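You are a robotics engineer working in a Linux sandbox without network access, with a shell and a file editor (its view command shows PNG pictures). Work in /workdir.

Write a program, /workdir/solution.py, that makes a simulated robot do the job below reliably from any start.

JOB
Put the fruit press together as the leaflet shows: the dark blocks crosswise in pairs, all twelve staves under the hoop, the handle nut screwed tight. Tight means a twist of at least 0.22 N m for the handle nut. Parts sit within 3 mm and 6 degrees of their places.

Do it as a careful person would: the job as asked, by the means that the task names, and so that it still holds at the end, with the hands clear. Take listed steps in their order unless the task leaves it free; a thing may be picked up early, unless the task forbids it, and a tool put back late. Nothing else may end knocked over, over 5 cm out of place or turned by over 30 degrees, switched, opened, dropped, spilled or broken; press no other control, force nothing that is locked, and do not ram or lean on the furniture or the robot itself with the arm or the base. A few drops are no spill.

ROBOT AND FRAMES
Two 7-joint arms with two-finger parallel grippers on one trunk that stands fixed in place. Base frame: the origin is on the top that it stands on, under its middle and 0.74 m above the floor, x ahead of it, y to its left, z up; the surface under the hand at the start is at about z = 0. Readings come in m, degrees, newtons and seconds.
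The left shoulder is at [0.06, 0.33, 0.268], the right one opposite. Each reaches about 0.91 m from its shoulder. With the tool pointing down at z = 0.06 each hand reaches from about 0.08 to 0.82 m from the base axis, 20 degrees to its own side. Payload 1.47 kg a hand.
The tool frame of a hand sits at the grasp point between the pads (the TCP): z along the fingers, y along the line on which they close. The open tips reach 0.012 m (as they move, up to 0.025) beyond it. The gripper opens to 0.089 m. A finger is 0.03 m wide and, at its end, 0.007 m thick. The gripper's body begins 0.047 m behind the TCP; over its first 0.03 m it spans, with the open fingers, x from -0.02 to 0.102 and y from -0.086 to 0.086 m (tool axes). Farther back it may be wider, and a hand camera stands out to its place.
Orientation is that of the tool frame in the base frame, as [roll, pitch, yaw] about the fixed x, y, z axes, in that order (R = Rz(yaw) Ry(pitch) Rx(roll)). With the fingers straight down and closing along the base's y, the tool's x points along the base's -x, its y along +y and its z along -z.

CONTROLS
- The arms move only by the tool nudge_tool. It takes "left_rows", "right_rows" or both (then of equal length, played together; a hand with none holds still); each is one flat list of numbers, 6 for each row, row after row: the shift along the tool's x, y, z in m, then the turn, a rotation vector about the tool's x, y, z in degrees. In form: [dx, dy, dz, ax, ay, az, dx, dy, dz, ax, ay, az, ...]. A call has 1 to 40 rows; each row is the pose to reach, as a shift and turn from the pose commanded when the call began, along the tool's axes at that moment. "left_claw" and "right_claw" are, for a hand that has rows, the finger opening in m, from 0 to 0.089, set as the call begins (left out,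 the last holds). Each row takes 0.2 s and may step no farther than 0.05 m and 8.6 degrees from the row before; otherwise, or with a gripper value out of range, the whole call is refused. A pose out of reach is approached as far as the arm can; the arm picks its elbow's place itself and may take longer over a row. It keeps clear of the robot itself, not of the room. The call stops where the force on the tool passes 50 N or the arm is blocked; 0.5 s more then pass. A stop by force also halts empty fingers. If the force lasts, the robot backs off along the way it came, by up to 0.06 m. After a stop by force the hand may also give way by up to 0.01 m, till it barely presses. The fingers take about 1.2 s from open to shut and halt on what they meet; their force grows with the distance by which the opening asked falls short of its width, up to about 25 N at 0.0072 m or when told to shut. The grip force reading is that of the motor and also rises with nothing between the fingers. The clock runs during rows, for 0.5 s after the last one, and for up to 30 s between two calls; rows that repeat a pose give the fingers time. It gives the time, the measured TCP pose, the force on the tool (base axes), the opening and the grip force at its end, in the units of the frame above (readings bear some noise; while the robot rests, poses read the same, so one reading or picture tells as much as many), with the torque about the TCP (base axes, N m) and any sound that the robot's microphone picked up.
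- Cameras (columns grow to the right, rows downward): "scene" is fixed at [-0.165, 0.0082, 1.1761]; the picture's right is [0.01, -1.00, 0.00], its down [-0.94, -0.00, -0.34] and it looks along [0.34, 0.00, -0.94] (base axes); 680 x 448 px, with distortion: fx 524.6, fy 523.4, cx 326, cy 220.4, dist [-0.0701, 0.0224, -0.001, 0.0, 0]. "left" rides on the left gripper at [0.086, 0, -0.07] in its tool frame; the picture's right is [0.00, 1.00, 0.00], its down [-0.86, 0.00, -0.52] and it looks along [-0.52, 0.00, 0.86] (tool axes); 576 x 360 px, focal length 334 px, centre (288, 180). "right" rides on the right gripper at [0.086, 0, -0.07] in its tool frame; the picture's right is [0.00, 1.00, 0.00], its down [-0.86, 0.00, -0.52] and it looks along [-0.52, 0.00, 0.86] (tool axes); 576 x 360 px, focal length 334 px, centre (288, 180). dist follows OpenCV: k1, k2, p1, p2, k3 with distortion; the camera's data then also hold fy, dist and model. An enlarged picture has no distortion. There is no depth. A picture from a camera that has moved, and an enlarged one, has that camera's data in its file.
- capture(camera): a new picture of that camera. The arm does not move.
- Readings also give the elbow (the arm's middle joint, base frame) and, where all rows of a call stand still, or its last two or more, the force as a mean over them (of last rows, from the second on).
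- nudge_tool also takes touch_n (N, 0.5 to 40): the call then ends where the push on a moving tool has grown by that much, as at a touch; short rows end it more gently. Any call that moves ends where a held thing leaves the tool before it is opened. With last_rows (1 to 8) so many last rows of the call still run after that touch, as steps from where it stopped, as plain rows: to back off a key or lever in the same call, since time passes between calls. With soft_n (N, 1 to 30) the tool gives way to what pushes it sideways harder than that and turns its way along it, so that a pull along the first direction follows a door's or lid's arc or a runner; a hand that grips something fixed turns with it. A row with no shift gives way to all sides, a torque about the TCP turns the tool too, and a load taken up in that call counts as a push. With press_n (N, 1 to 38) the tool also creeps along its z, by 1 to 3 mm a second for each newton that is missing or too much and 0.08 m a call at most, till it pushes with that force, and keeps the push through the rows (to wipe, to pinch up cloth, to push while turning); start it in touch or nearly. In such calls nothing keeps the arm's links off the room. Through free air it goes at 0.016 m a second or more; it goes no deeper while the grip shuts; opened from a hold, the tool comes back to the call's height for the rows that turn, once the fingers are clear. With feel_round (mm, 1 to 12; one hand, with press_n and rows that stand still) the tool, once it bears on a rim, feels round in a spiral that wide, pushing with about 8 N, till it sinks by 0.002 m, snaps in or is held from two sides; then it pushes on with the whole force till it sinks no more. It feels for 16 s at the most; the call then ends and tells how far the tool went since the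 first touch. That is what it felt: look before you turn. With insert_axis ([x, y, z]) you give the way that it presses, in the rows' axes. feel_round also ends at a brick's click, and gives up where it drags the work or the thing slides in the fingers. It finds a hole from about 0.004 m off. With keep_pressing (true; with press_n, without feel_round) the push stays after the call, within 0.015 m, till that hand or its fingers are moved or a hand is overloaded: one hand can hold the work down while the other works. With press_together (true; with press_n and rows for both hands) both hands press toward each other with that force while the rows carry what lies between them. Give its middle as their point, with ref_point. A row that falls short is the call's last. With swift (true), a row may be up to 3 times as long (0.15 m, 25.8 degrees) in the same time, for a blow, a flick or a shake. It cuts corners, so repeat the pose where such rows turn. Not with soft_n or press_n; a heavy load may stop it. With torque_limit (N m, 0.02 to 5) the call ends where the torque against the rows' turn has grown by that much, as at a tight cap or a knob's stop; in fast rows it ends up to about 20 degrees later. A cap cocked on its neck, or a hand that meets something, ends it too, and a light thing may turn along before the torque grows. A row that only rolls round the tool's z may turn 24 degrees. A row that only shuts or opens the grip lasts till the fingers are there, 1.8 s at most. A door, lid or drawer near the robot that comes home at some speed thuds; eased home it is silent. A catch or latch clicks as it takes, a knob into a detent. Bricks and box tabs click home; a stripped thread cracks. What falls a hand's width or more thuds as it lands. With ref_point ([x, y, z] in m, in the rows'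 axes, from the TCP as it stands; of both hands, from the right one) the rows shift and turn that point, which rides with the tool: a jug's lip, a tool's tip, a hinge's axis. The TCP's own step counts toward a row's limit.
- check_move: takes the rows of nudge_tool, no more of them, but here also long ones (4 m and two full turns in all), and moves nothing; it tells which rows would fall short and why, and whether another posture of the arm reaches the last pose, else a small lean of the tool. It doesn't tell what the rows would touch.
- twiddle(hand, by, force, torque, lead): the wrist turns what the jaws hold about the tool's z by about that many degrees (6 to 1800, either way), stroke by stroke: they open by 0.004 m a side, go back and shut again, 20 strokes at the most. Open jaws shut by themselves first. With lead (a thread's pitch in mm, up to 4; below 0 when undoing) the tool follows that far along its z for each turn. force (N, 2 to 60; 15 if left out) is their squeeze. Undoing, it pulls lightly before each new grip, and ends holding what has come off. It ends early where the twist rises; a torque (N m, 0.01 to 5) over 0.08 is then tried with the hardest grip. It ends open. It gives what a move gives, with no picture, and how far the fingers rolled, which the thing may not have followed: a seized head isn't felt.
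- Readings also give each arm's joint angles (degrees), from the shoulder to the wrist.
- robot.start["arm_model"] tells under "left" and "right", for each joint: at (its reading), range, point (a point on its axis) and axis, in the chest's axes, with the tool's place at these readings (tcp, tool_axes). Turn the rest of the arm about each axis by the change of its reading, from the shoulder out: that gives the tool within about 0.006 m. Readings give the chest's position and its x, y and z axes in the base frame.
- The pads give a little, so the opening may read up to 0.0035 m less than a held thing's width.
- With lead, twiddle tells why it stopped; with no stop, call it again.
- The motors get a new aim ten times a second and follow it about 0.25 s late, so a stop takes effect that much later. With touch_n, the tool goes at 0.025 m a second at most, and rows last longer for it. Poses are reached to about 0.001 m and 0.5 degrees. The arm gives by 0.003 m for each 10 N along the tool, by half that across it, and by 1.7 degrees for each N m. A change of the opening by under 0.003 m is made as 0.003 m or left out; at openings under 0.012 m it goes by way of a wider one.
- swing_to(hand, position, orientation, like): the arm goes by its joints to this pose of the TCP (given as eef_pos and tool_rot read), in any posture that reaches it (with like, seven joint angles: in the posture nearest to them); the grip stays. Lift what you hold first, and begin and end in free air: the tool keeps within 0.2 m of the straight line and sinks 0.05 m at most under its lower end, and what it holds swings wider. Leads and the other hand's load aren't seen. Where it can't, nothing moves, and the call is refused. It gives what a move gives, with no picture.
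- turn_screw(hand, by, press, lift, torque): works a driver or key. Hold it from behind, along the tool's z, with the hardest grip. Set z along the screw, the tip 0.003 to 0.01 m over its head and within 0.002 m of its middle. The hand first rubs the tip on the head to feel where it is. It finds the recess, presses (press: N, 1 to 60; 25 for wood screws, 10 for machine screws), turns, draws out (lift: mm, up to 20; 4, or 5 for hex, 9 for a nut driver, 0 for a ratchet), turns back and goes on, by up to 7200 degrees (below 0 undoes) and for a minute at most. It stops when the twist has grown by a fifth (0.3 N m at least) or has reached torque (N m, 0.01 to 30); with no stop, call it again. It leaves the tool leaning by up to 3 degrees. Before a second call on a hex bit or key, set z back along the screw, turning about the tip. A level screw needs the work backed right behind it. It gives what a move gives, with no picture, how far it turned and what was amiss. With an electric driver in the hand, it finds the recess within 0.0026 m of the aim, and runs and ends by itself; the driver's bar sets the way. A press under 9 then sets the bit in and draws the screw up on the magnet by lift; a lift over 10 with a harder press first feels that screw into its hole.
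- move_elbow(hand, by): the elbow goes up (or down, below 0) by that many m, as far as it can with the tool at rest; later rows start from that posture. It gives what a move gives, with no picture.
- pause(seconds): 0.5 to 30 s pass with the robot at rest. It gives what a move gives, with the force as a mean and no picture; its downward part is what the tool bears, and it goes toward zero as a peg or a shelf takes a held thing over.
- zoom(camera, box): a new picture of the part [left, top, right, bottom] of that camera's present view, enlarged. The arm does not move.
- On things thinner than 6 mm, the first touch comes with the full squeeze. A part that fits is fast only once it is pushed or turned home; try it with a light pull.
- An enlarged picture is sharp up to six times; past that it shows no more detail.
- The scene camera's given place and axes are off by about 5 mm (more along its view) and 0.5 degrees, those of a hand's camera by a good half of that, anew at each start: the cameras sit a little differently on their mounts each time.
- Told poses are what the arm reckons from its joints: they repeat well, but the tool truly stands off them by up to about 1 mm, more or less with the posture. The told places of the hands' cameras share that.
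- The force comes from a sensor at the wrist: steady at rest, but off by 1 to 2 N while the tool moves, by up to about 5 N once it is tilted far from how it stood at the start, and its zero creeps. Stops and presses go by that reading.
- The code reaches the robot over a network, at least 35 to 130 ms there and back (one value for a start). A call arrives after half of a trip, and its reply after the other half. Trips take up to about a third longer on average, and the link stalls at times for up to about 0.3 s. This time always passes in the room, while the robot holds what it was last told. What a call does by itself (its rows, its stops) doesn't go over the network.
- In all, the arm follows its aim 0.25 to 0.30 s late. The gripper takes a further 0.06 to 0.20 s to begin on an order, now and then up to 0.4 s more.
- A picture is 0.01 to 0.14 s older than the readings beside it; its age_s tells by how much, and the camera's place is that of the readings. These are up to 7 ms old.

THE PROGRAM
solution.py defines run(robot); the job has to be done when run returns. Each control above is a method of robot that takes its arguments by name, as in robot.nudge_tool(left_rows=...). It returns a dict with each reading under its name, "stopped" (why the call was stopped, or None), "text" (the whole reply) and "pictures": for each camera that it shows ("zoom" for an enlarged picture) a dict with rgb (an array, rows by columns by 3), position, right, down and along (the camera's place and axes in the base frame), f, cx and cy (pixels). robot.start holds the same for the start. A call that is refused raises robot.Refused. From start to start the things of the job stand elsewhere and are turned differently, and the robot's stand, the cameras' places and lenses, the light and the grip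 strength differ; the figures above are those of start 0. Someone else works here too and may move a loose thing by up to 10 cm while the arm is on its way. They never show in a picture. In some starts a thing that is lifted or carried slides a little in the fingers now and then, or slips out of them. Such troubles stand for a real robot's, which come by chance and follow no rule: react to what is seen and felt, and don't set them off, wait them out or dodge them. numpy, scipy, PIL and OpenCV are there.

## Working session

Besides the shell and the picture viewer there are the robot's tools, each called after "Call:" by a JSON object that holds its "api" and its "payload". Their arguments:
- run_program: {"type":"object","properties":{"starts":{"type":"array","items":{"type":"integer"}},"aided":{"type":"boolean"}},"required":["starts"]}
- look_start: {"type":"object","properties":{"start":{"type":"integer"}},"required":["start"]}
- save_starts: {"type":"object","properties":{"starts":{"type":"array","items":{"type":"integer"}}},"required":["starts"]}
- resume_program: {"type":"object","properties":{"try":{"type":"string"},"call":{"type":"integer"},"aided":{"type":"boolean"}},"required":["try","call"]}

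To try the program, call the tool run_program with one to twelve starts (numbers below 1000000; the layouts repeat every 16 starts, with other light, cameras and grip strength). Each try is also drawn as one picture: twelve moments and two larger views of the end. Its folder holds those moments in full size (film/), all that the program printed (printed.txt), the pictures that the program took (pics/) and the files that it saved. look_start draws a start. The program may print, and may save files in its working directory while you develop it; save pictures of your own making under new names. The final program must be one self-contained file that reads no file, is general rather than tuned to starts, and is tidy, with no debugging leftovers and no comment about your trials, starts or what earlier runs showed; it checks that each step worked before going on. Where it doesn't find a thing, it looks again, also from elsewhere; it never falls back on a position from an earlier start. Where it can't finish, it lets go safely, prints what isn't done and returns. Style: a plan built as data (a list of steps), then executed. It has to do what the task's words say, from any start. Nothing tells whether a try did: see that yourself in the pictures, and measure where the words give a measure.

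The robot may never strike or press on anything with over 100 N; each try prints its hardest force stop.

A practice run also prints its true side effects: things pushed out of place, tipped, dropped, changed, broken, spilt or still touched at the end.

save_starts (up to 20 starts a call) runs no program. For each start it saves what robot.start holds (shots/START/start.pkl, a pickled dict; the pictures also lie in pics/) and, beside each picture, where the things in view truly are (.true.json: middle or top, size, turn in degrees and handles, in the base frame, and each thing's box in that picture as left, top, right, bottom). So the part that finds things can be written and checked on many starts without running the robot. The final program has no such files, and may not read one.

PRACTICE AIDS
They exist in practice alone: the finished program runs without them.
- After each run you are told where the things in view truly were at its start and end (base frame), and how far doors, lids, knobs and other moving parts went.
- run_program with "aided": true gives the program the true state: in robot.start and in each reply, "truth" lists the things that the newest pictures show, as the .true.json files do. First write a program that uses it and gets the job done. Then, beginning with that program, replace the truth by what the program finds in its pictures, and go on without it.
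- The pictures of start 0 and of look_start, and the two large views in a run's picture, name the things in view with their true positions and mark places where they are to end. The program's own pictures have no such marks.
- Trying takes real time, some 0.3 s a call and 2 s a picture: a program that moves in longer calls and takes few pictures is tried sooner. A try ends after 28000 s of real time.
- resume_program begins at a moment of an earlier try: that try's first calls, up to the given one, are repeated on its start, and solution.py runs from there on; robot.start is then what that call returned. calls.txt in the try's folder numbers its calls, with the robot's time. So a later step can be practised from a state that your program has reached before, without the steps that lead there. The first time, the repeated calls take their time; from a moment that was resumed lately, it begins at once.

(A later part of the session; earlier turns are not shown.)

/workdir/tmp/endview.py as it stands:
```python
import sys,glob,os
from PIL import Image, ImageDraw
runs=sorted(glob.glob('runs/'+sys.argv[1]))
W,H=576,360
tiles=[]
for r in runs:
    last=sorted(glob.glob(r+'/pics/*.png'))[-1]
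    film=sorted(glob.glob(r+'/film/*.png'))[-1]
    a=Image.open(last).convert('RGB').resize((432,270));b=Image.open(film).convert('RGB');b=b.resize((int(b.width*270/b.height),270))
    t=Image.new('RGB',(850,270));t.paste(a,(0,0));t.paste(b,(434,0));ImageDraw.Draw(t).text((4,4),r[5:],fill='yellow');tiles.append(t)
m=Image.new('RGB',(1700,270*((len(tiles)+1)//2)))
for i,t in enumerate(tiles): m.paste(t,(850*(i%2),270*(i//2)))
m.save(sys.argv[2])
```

Call:
{"api": "run_program", "payload": {"starts": [2008,2009,2010,2011,2012,2013,2014,2015], "aided": false}}

```text
start 2008: the program ran to its end; ended at 1335 s after 750 calls; force stops 0; side effects: none; picture: runs/037_start2008/film.png
truly, at the start (base frame, m): press pan middle [0.368, 0.08, 0.068], turned -90.0 degrees; oak stave middle [0.466, 0.325, 0.056], turned -2.0 degrees; oak stave middle [0.465, 0.275, 0.056], turned -2.0 degrees; oak stave middle [0.464, 0.225, 0.056], turned -2.0 degrees; oak stave middle [0.522, 0.323, 0.056], turned -2.0 degrees; oak stave middle [0.521, 0.273, 0.056], turned -2.0 degrees; oak stave middle [0.52, 0.223, 0.056], turned -2.0 degrees; oak stave middle [0.438, -0.083, 0.056], turned 6.0 degrees; oak stave middle [0.443, -0.133, 0.056], turned 6.0 degrees; oak stave middle [0.448, -0.183, 0.056], turned 6.0 degrees; oak stave middle [0.493, -0.078, 0.056], turned 6.0 degrees; oak stave middle [0.498, -0.128, 0.056], turned 6.0 degrees; oak stave middle [0.503, -0.177, 0.056], turned 6.0 degrees; dark press block middle [0.457, 0.441, 0.013], turned 177.0 degrees; dark press block middle [0.104, 0.229, 0.013], turned 48.0 degrees; dark press block middle [0.601, 0.403, 0.013], turned 78.0 degrees
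truly, at the end (base frame, m): press pan middle [0.368, 0.08, 0.068], turned -90.0 degrees; oak stave middle [0.303, 0.114, 0.08], turned -30.0 degrees; oak stave middle [0.36, 0.147, 0.08], turned -89.0 degrees; oak stave middle [0.293, 0.079, 0.08], turned 0.0 degrees; oak stave middle [0.419, 0.046, 0.08], turned -30.0 degrees; oak stave middle [0.36, 0.013, 0.08], turned -90.0 degrees; oak stave middle [0.393, 0.022, 0.08], turned -61.0 degrees; oak stave middle [0.427, 0.08, 0.08], turned 0.0 degrees; oak stave middle [0.326, 0.022, 0.08], turned -121.0 degrees; oak stave middle [0.394, 0.138, 0.08], turned 60.0 degrees; oak stave middle [0.327, 0.138, 0.08], turned -60.0 degrees; oak stave middle [0.302, 0.047, 0.08], turned 30.0 degrees; oak stave middle [0.418, 0.113, 0.08], turned 30.0 degrees; dark press block middle [0.332, 0.08, 0.059], turned -90.0 degrees; dark press block middle [0.36, 0.108, 0.085], turned -179.0 degrees; dark press block middle [0.39, 0.079, 0.059], turned -90.0 degrees
Setback: the block is not where it was.
Setback: the hoop slipped out of the fingers.
The handle nut is down and bore a twist of 0.49 N m.
The press is put together.

start 2009: the program ran to its end; ended at 1174 s after 678 calls; force stops 0; side effects: none; picture: runs/037_start2009/film.png
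truly, at the start (base frame, m): press pan middle [0.368, 0.13, 0.068], turned -90.0 degrees; oak stave middle [0.457, 0.375, 0.056], turned 0.0 degrees; oak stave middle [0.457, 0.325, 0.056], turned 0.0 degrees; oak stave middle [0.457, 0.275, 0.056], turned 0.0 degrees; oak stave middle [0.513, 0.375, 0.056], turned 0.0 degrees; oak stave middle [0.513, 0.325, 0.056], turned 0.0 degrees; oak stave middle [0.513, 0.275, 0.056], turned 0.0 degrees; oak stave middle [0.475, -0.021, 0.056], turned -10.0 degrees; oak stave middle [0.466, -0.07, 0.056], turned -10.0 degrees; oak stave middle [0.457, -0.119, 0.056], turned -10.0 degrees; oak stave middle [0.53, -0.031, 0.056], turned -10.0 degrees; oak stave middle [0.521, -0.08, 0.056], turned -10.0 degrees; oak stave middle [0.512, -0.129, 0.056], turned -10.0 degrees; dark press block middle [0.587, 0.416, 0.013], turned -124.0 degrees; dark press block middle [0.385, 0.452, 0.013], turned 103.0 degrees; dark press block middle [0.445, 0.541, 0.013], turned 12.0 degrees
truly, at the end (base frame, m): press pan middle [0.368, 0.13, 0.068], turned -90.0 degrees; oak stave middle [0.418, 0.097, 0.08], turned -30.0 degrees; oak stave middle [0.36, 0.063, 0.08], turned -91.0 degrees; oak stave middle [0.293, 0.13, 0.08], turned 0.0 degrees; oak stave middle [0.393, 0.072, 0.08], turned -61.0 degrees; oak stave middle [0.361, 0.197, 0.08], turned 90.0 degrees; oak stave middle [0.418, 0.163, 0.08], turned 30.0 degrees; oak stave middle [0.302, 0.164, 0.08], turned -30.0 degrees; oak stave middle [0.326, 0.072, 0.08], turned -120.0 degrees; oak stave middle [0.327, 0.188, 0.08], turned -60.0 degrees; oak stave middle [0.302, 0.097, 0.08], turned 30.0 degrees; oak stave middle [0.394, 0.187, 0.08], turned 60.0 degrees; dark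 press block middle [0.36, 0.159, 0.085], turned -180.0 degrees; oak pressing disc middle [0.361, 0.13, 0.045], turned -139.0 degrees; pressure plate middle [0.36, 0.129, 0.108], turned 127.0 degrees; basket hoop middle [0.36, 0.129, 0.125], turned -61.0 degrees
Setback: the nut is not where it was.
The handle nut is down and bore a twist of 0.44 N m.
The press is put together.

start 2010: the program ran to its end; ended at 1267 s after 711 calls; force stops 0; side effects: none; picture: runs/037_start2010/film.png
truly, at the start (base frame, m): press pan middle [0.368, -0.27, 0.068], turned -90.0 degrees; oak stave middle [0.469, -0.026, 0.056], turned 1.0 degrees; oak stave middle [0.47, -0.076, 0.056], turned 1.0 degrees; oak stave middle [0.471, -0.126, 0.056], turned 1.0 degrees; oak stave middle [0.525, -0.024, 0.056], turned 1.0 degrees; oak stave middle [0.526, -0.074, 0.056], turned 1.0 degrees; oak stave middle [0.527, -0.124, 0.056], turned 1.0 degrees; oak stave middle [0.353, -0.424, 0.056], turned 7.0 degrees; oak stave middle [0.358, -0.474, 0.056], turned 7.0 degrees; oak stave middle [0.364, -0.524, 0.056], turned 7.0 degrees; oak stave middle [0.408, -0.418, 0.056], turned 7.0 degrees; oak stave middle [0.414, -0.468, 0.056], turned 7.0 degrees; oak stave middle [0.42, -0.517, 0.056], turned 7.0 degrees; dark press block middle [0.404, 0.159, 0.013], turned -103.0 degrees; dark press block middle [0.394, -0.015, 0.013], turned 56.0 degrees; dark press block middle [0.14, 0.062, 0.013], turned 34.0 degrees
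truly, at the end (base frame, m): press pan middle [0.369, -0.27, 0.068], turned -90.0 degrees; oak stave middle [0.393, -0.328, 0.08], turned -60.0 degrees; oak stave middle [0.419, -0.303, 0.08], turned -30.0 degrees; oak stave middle [0.36, -0.337, 0.08], turned -90.0 degrees; oak stave middle [0.302, -0.303, 0.08], turned 30.0 degrees; oak stave middle [0.293, -0.27, 0.08], turned 0.0 degrees; oak stave middle [0.327, -0.212, 0.08], turned 120.0 degrees; oak stave middle [0.36, -0.203, 0.08], turned 90.0 degrees; oak stave middle [0.327, -0.328, 0.08], turned 61.0 degrees; oak stave middle [0.302, -0.237, 0.08], turned -30.0 degrees; oak stave middle [0.428, -0.27, 0.08], turned 0.0 degrees; oak stave middle [0.418, -0.236, 0.08], turned 30.0 degrees; dark press block middle [0.361, -0.241, 0.085], turned 0.0 degrees; dark press block middle [0.361, -0.3, 0.085], turned 0.0 degrees; dark press block middle [0.332, -0.271, 0.059], turned -90.0 degrees; oak pressing disc middle [0.361, -0.271, 0.045], turned 52.0 degrees
The handle nut is down and bore a twist of 0.45 N m.
The press is put together.

start 2011: the program ran to its end; ended at 1239 s after 667 calls; force stops 0; side effects: none; picture: runs/037_start2011/film.png
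truly, at the start (base frame, m): press pan middle [0.368, -0.07, 0.068], turned -90.0 degrees; oak stave middle [0.439, 0.187, 0.056], turned 1.0 degrees; oak stave middle [0.44, 0.137, 0.056], turned 1.0 degrees; oak stave middle [0.44, 0.087, 0.056], turned 1.0 degrees; oak stave middle [0.495, 0.188, 0.056], turned 1.0 degrees; oak stave middle [0.495, 0.138, 0.056], turned 1.0 degrees; oak stave middle [0.496, 0.088, 0.056], turned 1.0 degrees; oak stave middle [0.423, -0.219, 0.056], turned 1.0 degrees; oak stave middle [0.424, -0.269, 0.056], turned 1.0 degrees; oak stave middle [0.425, -0.319, 0.056], turned 1.0 degrees; oak stave middle [0.479, -0.218, 0.056], turned 1.0 degrees; oak stave middle [0.48, -0.268, 0.056], turned 1.0 degrees; oak stave middle [0.481, -0.318, 0.056], turned 1.0 degrees; dark press block middle [0.363, 0.332, 0.013], turned 2.0 degrees; dark press block middle [0.439, 0.271, 0.013], turned -88.0 degrees; dark press block middle [0.573, 0.214, 0.013], turned 30.0 degrees
truly, at the end (base frame, m): press pan middle [0.368, -0.07, 0.068], turned -90.0 degrees; oak stave middle [0.303, -0.036, 0.08], turned -30.0 degrees; oak stave middle [0.326, -0.013, 0.08], turned 120.0 degrees; oak stave middle [0.302, -0.103, 0.08], turned 30.0 degrees; oak stave middle [0.393, -0.128, 0.08], turned -60.0 degrees; oak stave middle [0.418, -0.103, 0.08], turned -30.0 degrees; oak stave middle [0.327, -0.128, 0.08], turned 60.0 degrees; oak stave middle [0.293, -0.07, 0.08], turned 0.0 degrees; oak stave middle [0.361, -0.003, 0.08], turned 90.0 degrees; oak stave middle [0.427, -0.07, 0.08], turned 0.0 degrees; oak stave middle [0.36, -0.137, 0.08], turned -90.0 degrees; oak stave middle [0.394, -0.012, 0.08], turned 60.0 degrees; oak stave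 middle [0.419, -0.037, 0.08], turned 29.0 degrees; dark press block middle [0.391, -0.07, 0.059], turned -90.0 degrees; dark press block middle [0.36, -0.098, 0.085], turned -179.0 degrees; dark press block middle [0.36, -0.042, 0.085], turned 0.0 degrees
Setback: the disc is not where it was.
The handle nut is down and bore a twist of 0.42 N m.
The press is put together.

start 2012: the program ran to its end; ended at 1272 s after 695 calls; force stops 0; side effects: none; picture: runs/037_start2012/film.png
truly, at the start (base frame, m): press pan middle [0.318, 0.08, 0.068], turned -90.0 degrees; oak stave middle [0.374, 0.339, 0.056], turned -5.0 degrees; oak stave middle [0.37, 0.289, 0.056], turned -5.0 degrees; oak stave middle [0.366, 0.239, 0.056], turned -5.0 degrees; oak stave middle [0.43, 0.334, 0.056], turned -5.0 degrees; oak stave middle [0.426, 0.284, 0.056], turned -5.0 degrees; oak stave middle [0.421, 0.234, 0.056], turned -5.0 degrees; oak stave middle [0.411, -0.087, 0.056], turned -4.0 degrees; oak stave middle [0.408, -0.137, 0.056], turned -4.0 degrees; oak stave middle [0.404, -0.186, 0.056], turned -4.0 degrees; oak stave middle [0.467, -0.091, 0.056], turned -4.0 degrees; oak stave middle [0.464, -0.141, 0.056], turned -4.0 degrees; oak stave middle [0.46, -0.191, 0.056], turned -4.0 degrees; dark press block middle [0.119, 0.212, 0.013], turned -128.0 degrees; dark press block middle [0.491, 0.429, 0.013], turned -124.0 degrees; dark press block middle [0.392, 0.446, 0.013], turned 79.0 degrees
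truly, at the end (base frame, m): press pan middle [0.318, 0.08, 0.068], turned -90.0 degrees; oak stave middle [0.277, 0.022, 0.08], turned -121.0 degrees; oak stave middle [0.344, 0.138, 0.08], turned 60.0 degrees; oak stave middle [0.252, 0.113, 0.08], turned -30.0 degrees; oak stave middle [0.253, 0.047, 0.08], turned -150.0 degrees; oak stave middle [0.368, 0.114, 0.08], turned 30.0 degrees; oak stave middle [0.343, 0.022, 0.08], turned -60.0 degrees; oak stave middle [0.243, 0.08, 0.08], turned 0.0 degrees; oak stave middle [0.368, 0.046, 0.08], turned -29.0 degrees; oak stave middle [0.377, 0.08, 0.08], turned 0.0 degrees; oak stave middle [0.31, 0.013, 0.08], turned -90.0 degrees; oak stave middle [0.276, 0.138, 0.08], turned 120.0 degrees; oak stave middle [0.31, 0.147, 0.08], turned 90.0 degrees; dark press block middle [0.311, 0.11, 0.085], turned 1.0 degrees; dark press block middle [0.281, 0.08, 0.059], turned 90.0 degrees; dark press block middle [0.31, 0.052, 0.085], turned 1.0 degrees
The handle nut is down and bore a twist of 0.55 N m.
The press is put together.

start 2013: the program ran to its end; ended at 1222 s after 696 calls; force stops 0; side effects: none; picture: runs/037_start2013/film.png
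truly, at the start (base frame, m): press pan middle [0.318, 0.03, 0.068], turned -90.0 degrees; oak stave middle [0.391, 0.313, 0.056], turned -12.0 degrees; oak stave middle [0.381, 0.264, 0.056], turned -12.0 degrees; oak stave middle [0.371, 0.215, 0.056], turned -12.0 degrees; oak stave middle [0.446, 0.301, 0.056], turned -12.0 degrees; oak stave middle [0.436, 0.252, 0.056], turned -12.0 degrees; oak stave middle [0.426, 0.203, 0.056], turned -12.0 degrees; oak stave middle [0.418, -0.121, 0.056], turned -5.0 degrees; oak stave middle [0.413, -0.171, 0.056], turned -5.0 degrees; oak stave middle [0.409, -0.221, 0.056], turned -5.0 degrees; oak stave middle [0.473, -0.126, 0.056], turned -5.0 degrees; oak stave middle [0.469, -0.176, 0.056], turned -5.0 degrees; oak stave middle [0.465, -0.226, 0.056], turned -5.0 degrees; dark press block middle [0.506, 0.388, 0.013], turned 160.0 degrees; dark press block middle [0.052, 0.138, 0.013], turned -29.0 degrees; dark press block middle [0.291, 0.374, 0.013], turned 2.0 degrees
truly, at the end (base frame, m): press pan middle [0.318, 0.03, 0.068], turned -90.0 degrees; oak stave middle [0.277, -0.028, 0.08], turned -121.0 degrees; oak stave middle [0.252, -0.003, 0.08], turned 30.0 degrees; oak stave middle [0.343, -0.028, 0.08], turned -60.0 degrees; oak stave middle [0.343, 0.088, 0.08], turned 60.0 degrees; oak stave middle [0.368, 0.063, 0.08], turned 30.0 degrees; oak stave middle [0.368, -0.004, 0.08], turned -30.0 degrees; oak stave middle [0.31, -0.037, 0.08], turned 90.0 degrees; oak stave middle [0.31, 0.097, 0.08], turned 90.0 degrees; oak stave middle [0.252, 0.063, 0.08], turned -30.0 degrees; oak stave middle [0.243, 0.031, 0.08], turned 0.0 degrees; oak stave middle [0.377, 0.03, 0.08], turned 0.0 degrees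; oak stave middle [0.277, 0.088, 0.08], turned 120.0 degrees; dark press block middle [0.281, 0.029, 0.059], turned 90.0 degrees; dark press block middle [0.311, 0.059, 0.085], turned -180.0 degrees; dark press block middle [0.31, 0.002, 0.085], turned 180.0 degrees
Setback: the nut is not where it was.
The handle nut is down and bore a twist of 0.47 N m.
The press is put together.

start 2014: the program ran to its end; ended at 1245 s after 702 calls; force stops 0; side effects: none; picture: runs/037_start2014/film.png
truly, at the start (base frame, m): press pan middle [0.368, 0.03, 0.068], turned -90.0 degrees; oak stave middle [0.457, 0.275, 0.056], turned 0.0 degrees; oak stave middle [0.457, 0.225, 0.056], turned 0.0 degrees; oak stave middle [0.457, 0.175, 0.056], turned 0.0 degrees; oak stave middle [0.513, 0.275, 0.056], turned 0.0 degrees; oak stave middle [0.513, 0.225, 0.056], turned 0.0 degrees; oak stave middle [0.513, 0.175, 0.056], turned 0.0 degrees; oak stave middle [0.439, -0.15, 0.056], turned -1.0 degrees; oak stave middle [0.438, -0.2, 0.056], turned -1.0 degrees; oak stave middle [0.438, -0.25, 0.056], turned -1.0 degrees; oak stave middle [0.495, -0.151, 0.056], turned -1.0 degrees; oak stave middle [0.494, -0.201, 0.056], turned -1.0 degrees; oak stave middle [0.494, -0.251, 0.056], turned -1.0 degrees; dark press block middle [0.319, 0.372, 0.013], turned -137.0 degrees; dark press block middle [0.557, 0.39, 0.013], turned -56.0 degrees; dark press block middle [0.448, 0.383, 0.013], turned -21.0 degrees
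truly, at the end (base frame, m): press pan middle [0.368, 0.03, 0.068], turned -90.0 degrees; oak stave middle [0.418, -0.003, 0.08], turned -30.0 degrees; oak stave middle [0.36, -0.037, 0.08], turned -90.0 degrees; oak stave middle [0.293, 0.03, 0.08], turned 0.0 degrees; oak stave middle [0.302, 0.063, 0.08], turned -30.0 degrees; oak stave middle [0.393, -0.028, 0.08], turned -60.0 degrees; oak stave middle [0.36, 0.097, 0.08], turned -89.0 degrees; oak stave middle [0.427, 0.03, 0.08], turned 0.0 degrees; oak stave middle [0.394, 0.088, 0.08], turned -119.0 degrees; oak stave middle [0.418, 0.063, 0.08], turned 30.0 degrees; oak stave middle [0.327, 0.088, 0.08], turned -60.0 degrees; oak stave middle [0.302, -0.003, 0.08], turned 30.0 degrees; oak stave middle [0.326, -0.028, 0.08], turned 60.0 degrees; dark press block middle [0.36, 0.058, 0.085], turned 0.0 degrees; dark press block middle [0.388, 0.03, 0.059], turned -90.0 degrees; dark press block middle [0.331, 0.03, 0.059], turned -89.0 degrees
Setback: the block is not where it was.
The handle nut is down and bore a twist of 0.43 N m.
The press is put together.

start 2015: the program ran to its end; ended at 1228 s after 713 calls; force stops 0; side effects: none; picture: runs/037_start2015/film.png
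truly, at the start (base frame, m): press pan middle [0.368, 0.03, 0.068], turned -90.0 degrees; oak stave middle [0.475, 0.318, 0.056], turned 0.0 degrees; oak stave middle [0.475, 0.268, 0.056], turned 0.0 degrees; oak stave middle [0.474, 0.218, 0.056], turned 0.0 degrees; oak stave middle [0.531, 0.318, 0.056], turned 0.0 degrees; oak stave middle [0.531, 0.268, 0.056], turned 0.0 degrees; oak stave middle [0.53, 0.218, 0.056], turned 0.0 degrees; oak stave middle [0.464, -0.122, 0.056], turned -7.0 degrees; oak stave middle [0.458, -0.172, 0.056], turned -7.0 degrees; oak stave middle [0.452, -0.221, 0.056], turned -7.0 degrees; oak stave middle [0.519, -0.128, 0.056], turned -7.0 degrees; oak stave middle [0.514, -0.178, 0.056], turned -7.0 degrees; oak stave middle [0.508, -0.228, 0.056], turned -7.0 degrees; dark press block middle [0.221, 0.286, 0.013], turned 39.0 degrees; dark press block middle [0.214, 0.424, 0.013], turned 106.0 degrees; dark press block middle [0.187, 0.13, 0.013], turned 113.0 degrees
truly, at the end (base frame, m): press pan middle [0.368, 0.03, 0.068], turned -90.0 degrees; oak stave middle [0.302, 0.063, 0.08], turned -31.0 degrees; oak stave middle [0.393, -0.028, 0.08], turned -61.0 degrees; oak stave middle [0.293, 0.03, 0.08], turned 0.0 degrees; oak stave middle [0.36, -0.037, 0.08], turned -91.0 degrees; oak stave middle [0.418, -0.004, 0.08], turned -30.0 degrees; oak stave middle [0.36, 0.097, 0.08], turned -90.0 degrees; oak stave middle [0.427, 0.03, 0.08], turned 0.0 degrees; oak stave middle [0.326, 0.088, 0.08], turned -60.0 degrees; oak stave middle [0.419, 0.063, 0.08], turned 30.0 degrees; oak stave middle [0.393, 0.089, 0.08], turned -120.0 degrees; oak stave middle [0.302, -0.004, 0.08], turned 30.0 degrees; oak stave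 middle [0.326, -0.027, 0.08], turned 60.0 degrees; dark press block middle [0.361, 0.002, 0.085], turned 0.0 degrees; dark press block middle [0.333, 0.03, 0.059], turned -90.0 degrees; dark press block middle [0.361, 0.059, 0.085], turned 180.0 degrees
The handle nut is down and bore a twist of 0.43 N m.
The press is put together.
```

```bash
cd /workdir; python3 tmp/endview.py '037*' tmp/end037.png; for r in runs/035* runs/037*; do cmp -s $r/solution.py solution.py || echo "DIFFERS $r"; done; grep -nE 'note\(|truth|open\(|pickle|TODO|debug' solution.py; grep -n '#' solution.py; grep -n 'print(' solution.py; cat runs/035*/printed.txt runs/037*/printed.txt | grep Setback | cut -c1-48 | sort | uniq -c; cat runs/035*/printed.txt runs/037*/printed.txt | grep -o '[0-9.]* N m' | sort | sed -n '1p;$p'; grep -l Setback runs/035*/printed.txt runs/037*/printed.txt | wc -l; ls runs/037_start2008/pics | grep png | sed 's/.png//;s/_left/l/;s/_right/r/;s/_zoom/Z/' | tr '\n' ' ' | tail -c 330
```

```text
29:# ---------------------------------------------------------------- poses
100:# ---------------------------------------------------------------- solids
276:# ---------------------------------------------------------------- the parts of the press
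345:# How a part may rest on the table, first of all as it is laid out.
354:# ---------------------------------------------------------------- arms and grippers
359:# Capsules of the right arm when it stands straight, from the shoulder: link, one end, other end, radius.
482:# ---------------------------------------------------------------- moving
719:# ---------------------------------------------------------------- seeing
1091:# ---------------------------------------------------------------- knowing the table
1439:# ---------------------------------------------------------------- handling the parts
1473:# The nut is set down on its rim, as the fingers reach below it, and tips upright when they leave.
1475:# Grips that bring a part to a better spot or set it upright, each list with the pose in which they leave it.
1499:# Where else a part can be pinched after a fall: a point in its frame, the axis across it and its width along that axis.
1767:            # It is held at one side, so the wrist gives way a little as the staves take its weight.
1926:# ---------------------------------------------------------------- the job
1818:                print(f"Setback: {trouble}.")
1890:                print(f"The handle nut is down and bore a twist of {twist:.2f} N m.")
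1903:            print(f"Looking the table over once more: {trouble}.")
1923:                print(f"While letting go: {trouble}.")
1964:            print(f"Could not {step.text}: {trouble}.")
1966:            print("Not done: " + "; ".join(left.text for left in plan[index:]) + ".")
1968:    print("The press is put together.")
      3 Setback: the block is not where it was.
      2 Setback: the disc is not where it was.
      4 Setback: the hoop slipped out of the fingers.
      1 Setback: the left hand met something: stopped in
      3 Setback: the nut is not where it was.
      1 Setback: the right hand met something: stopped i
      1 Setback: the stave has turned in the fingers.
      2 Setback: the stave slipped out of the fingers.
0.41 N m
0.55 N m
11
374l 377l 384l 395l 398Z 401l 407l 418l 421Z 424l 432l 441l 444Z 447l 452l 464l 467l 470l 475l 487l 490l 493l 498l 509l 512Z 515l 521l 533l 537Z 540l 546l 557l 563Z 566l 573l 575Z 579Z 583Z 586l 593l 604l 612Z 616r 622r 631Z 634r 642r 662Z 665l 673l 685l 686l 695l 703l 711l 719l 727l 735l 743l 750l 758l 766l 774l 782l 790l 803l 
```

View /workdir/tmp/end037.png

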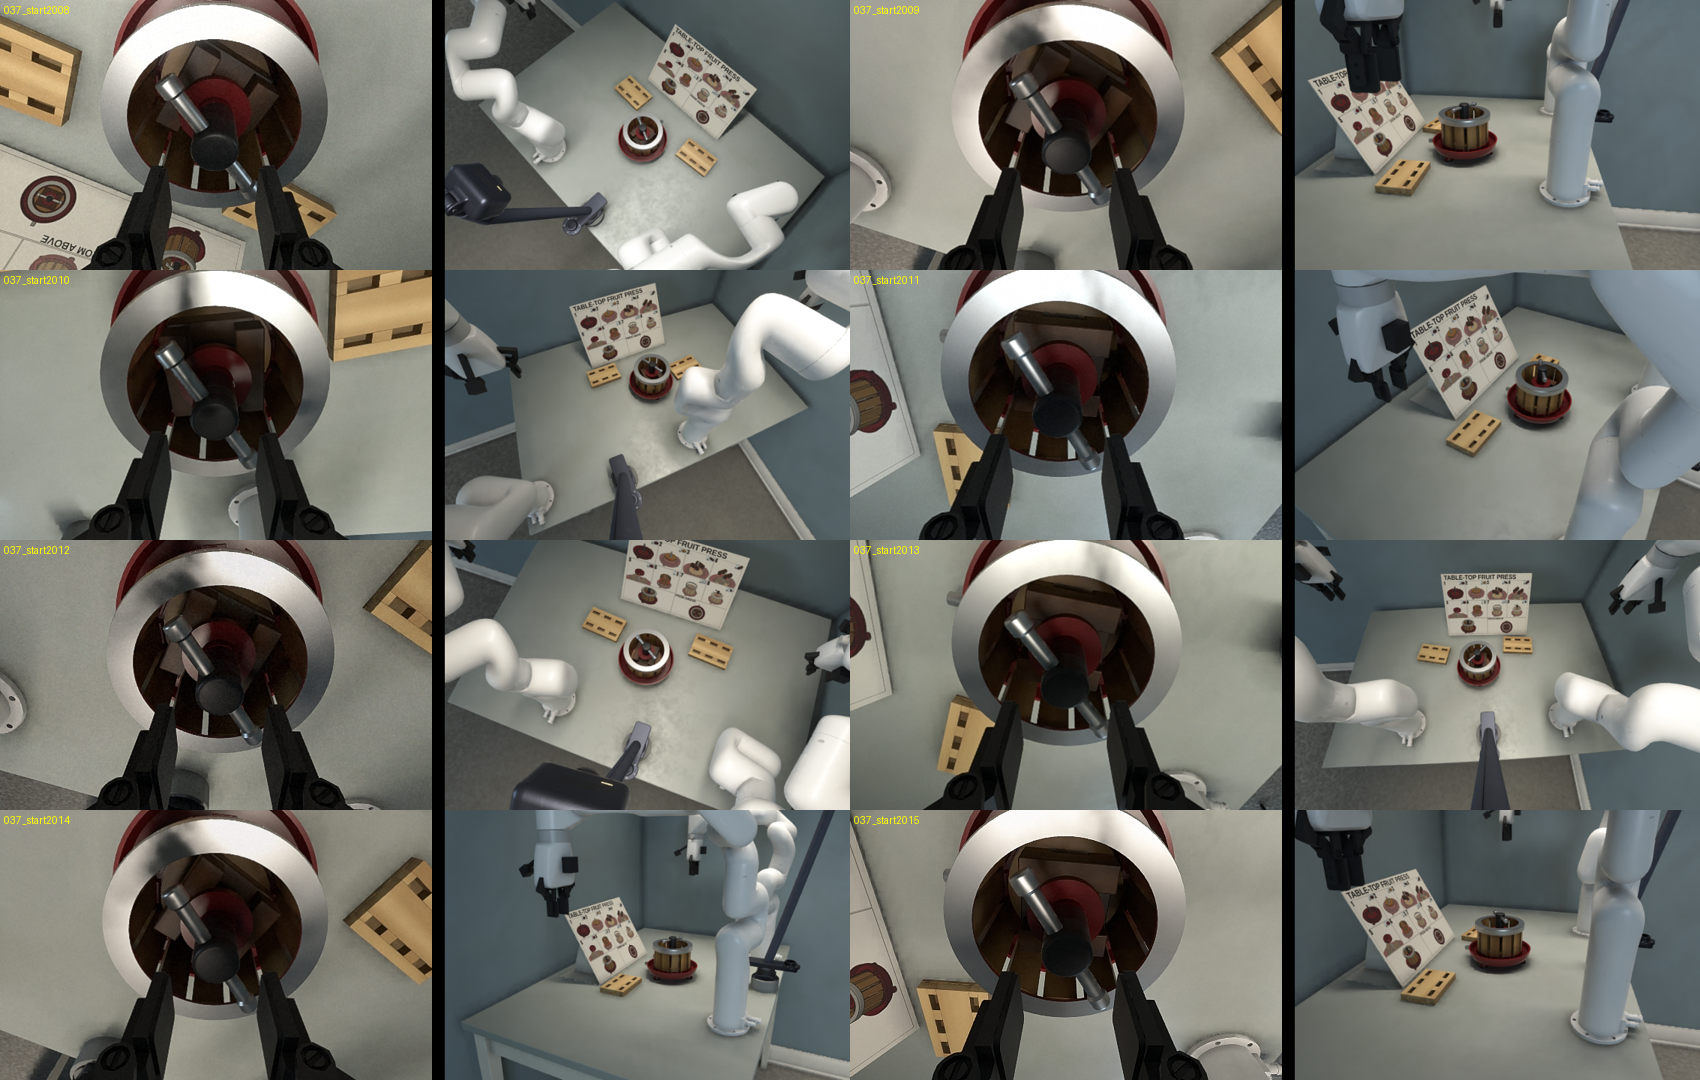

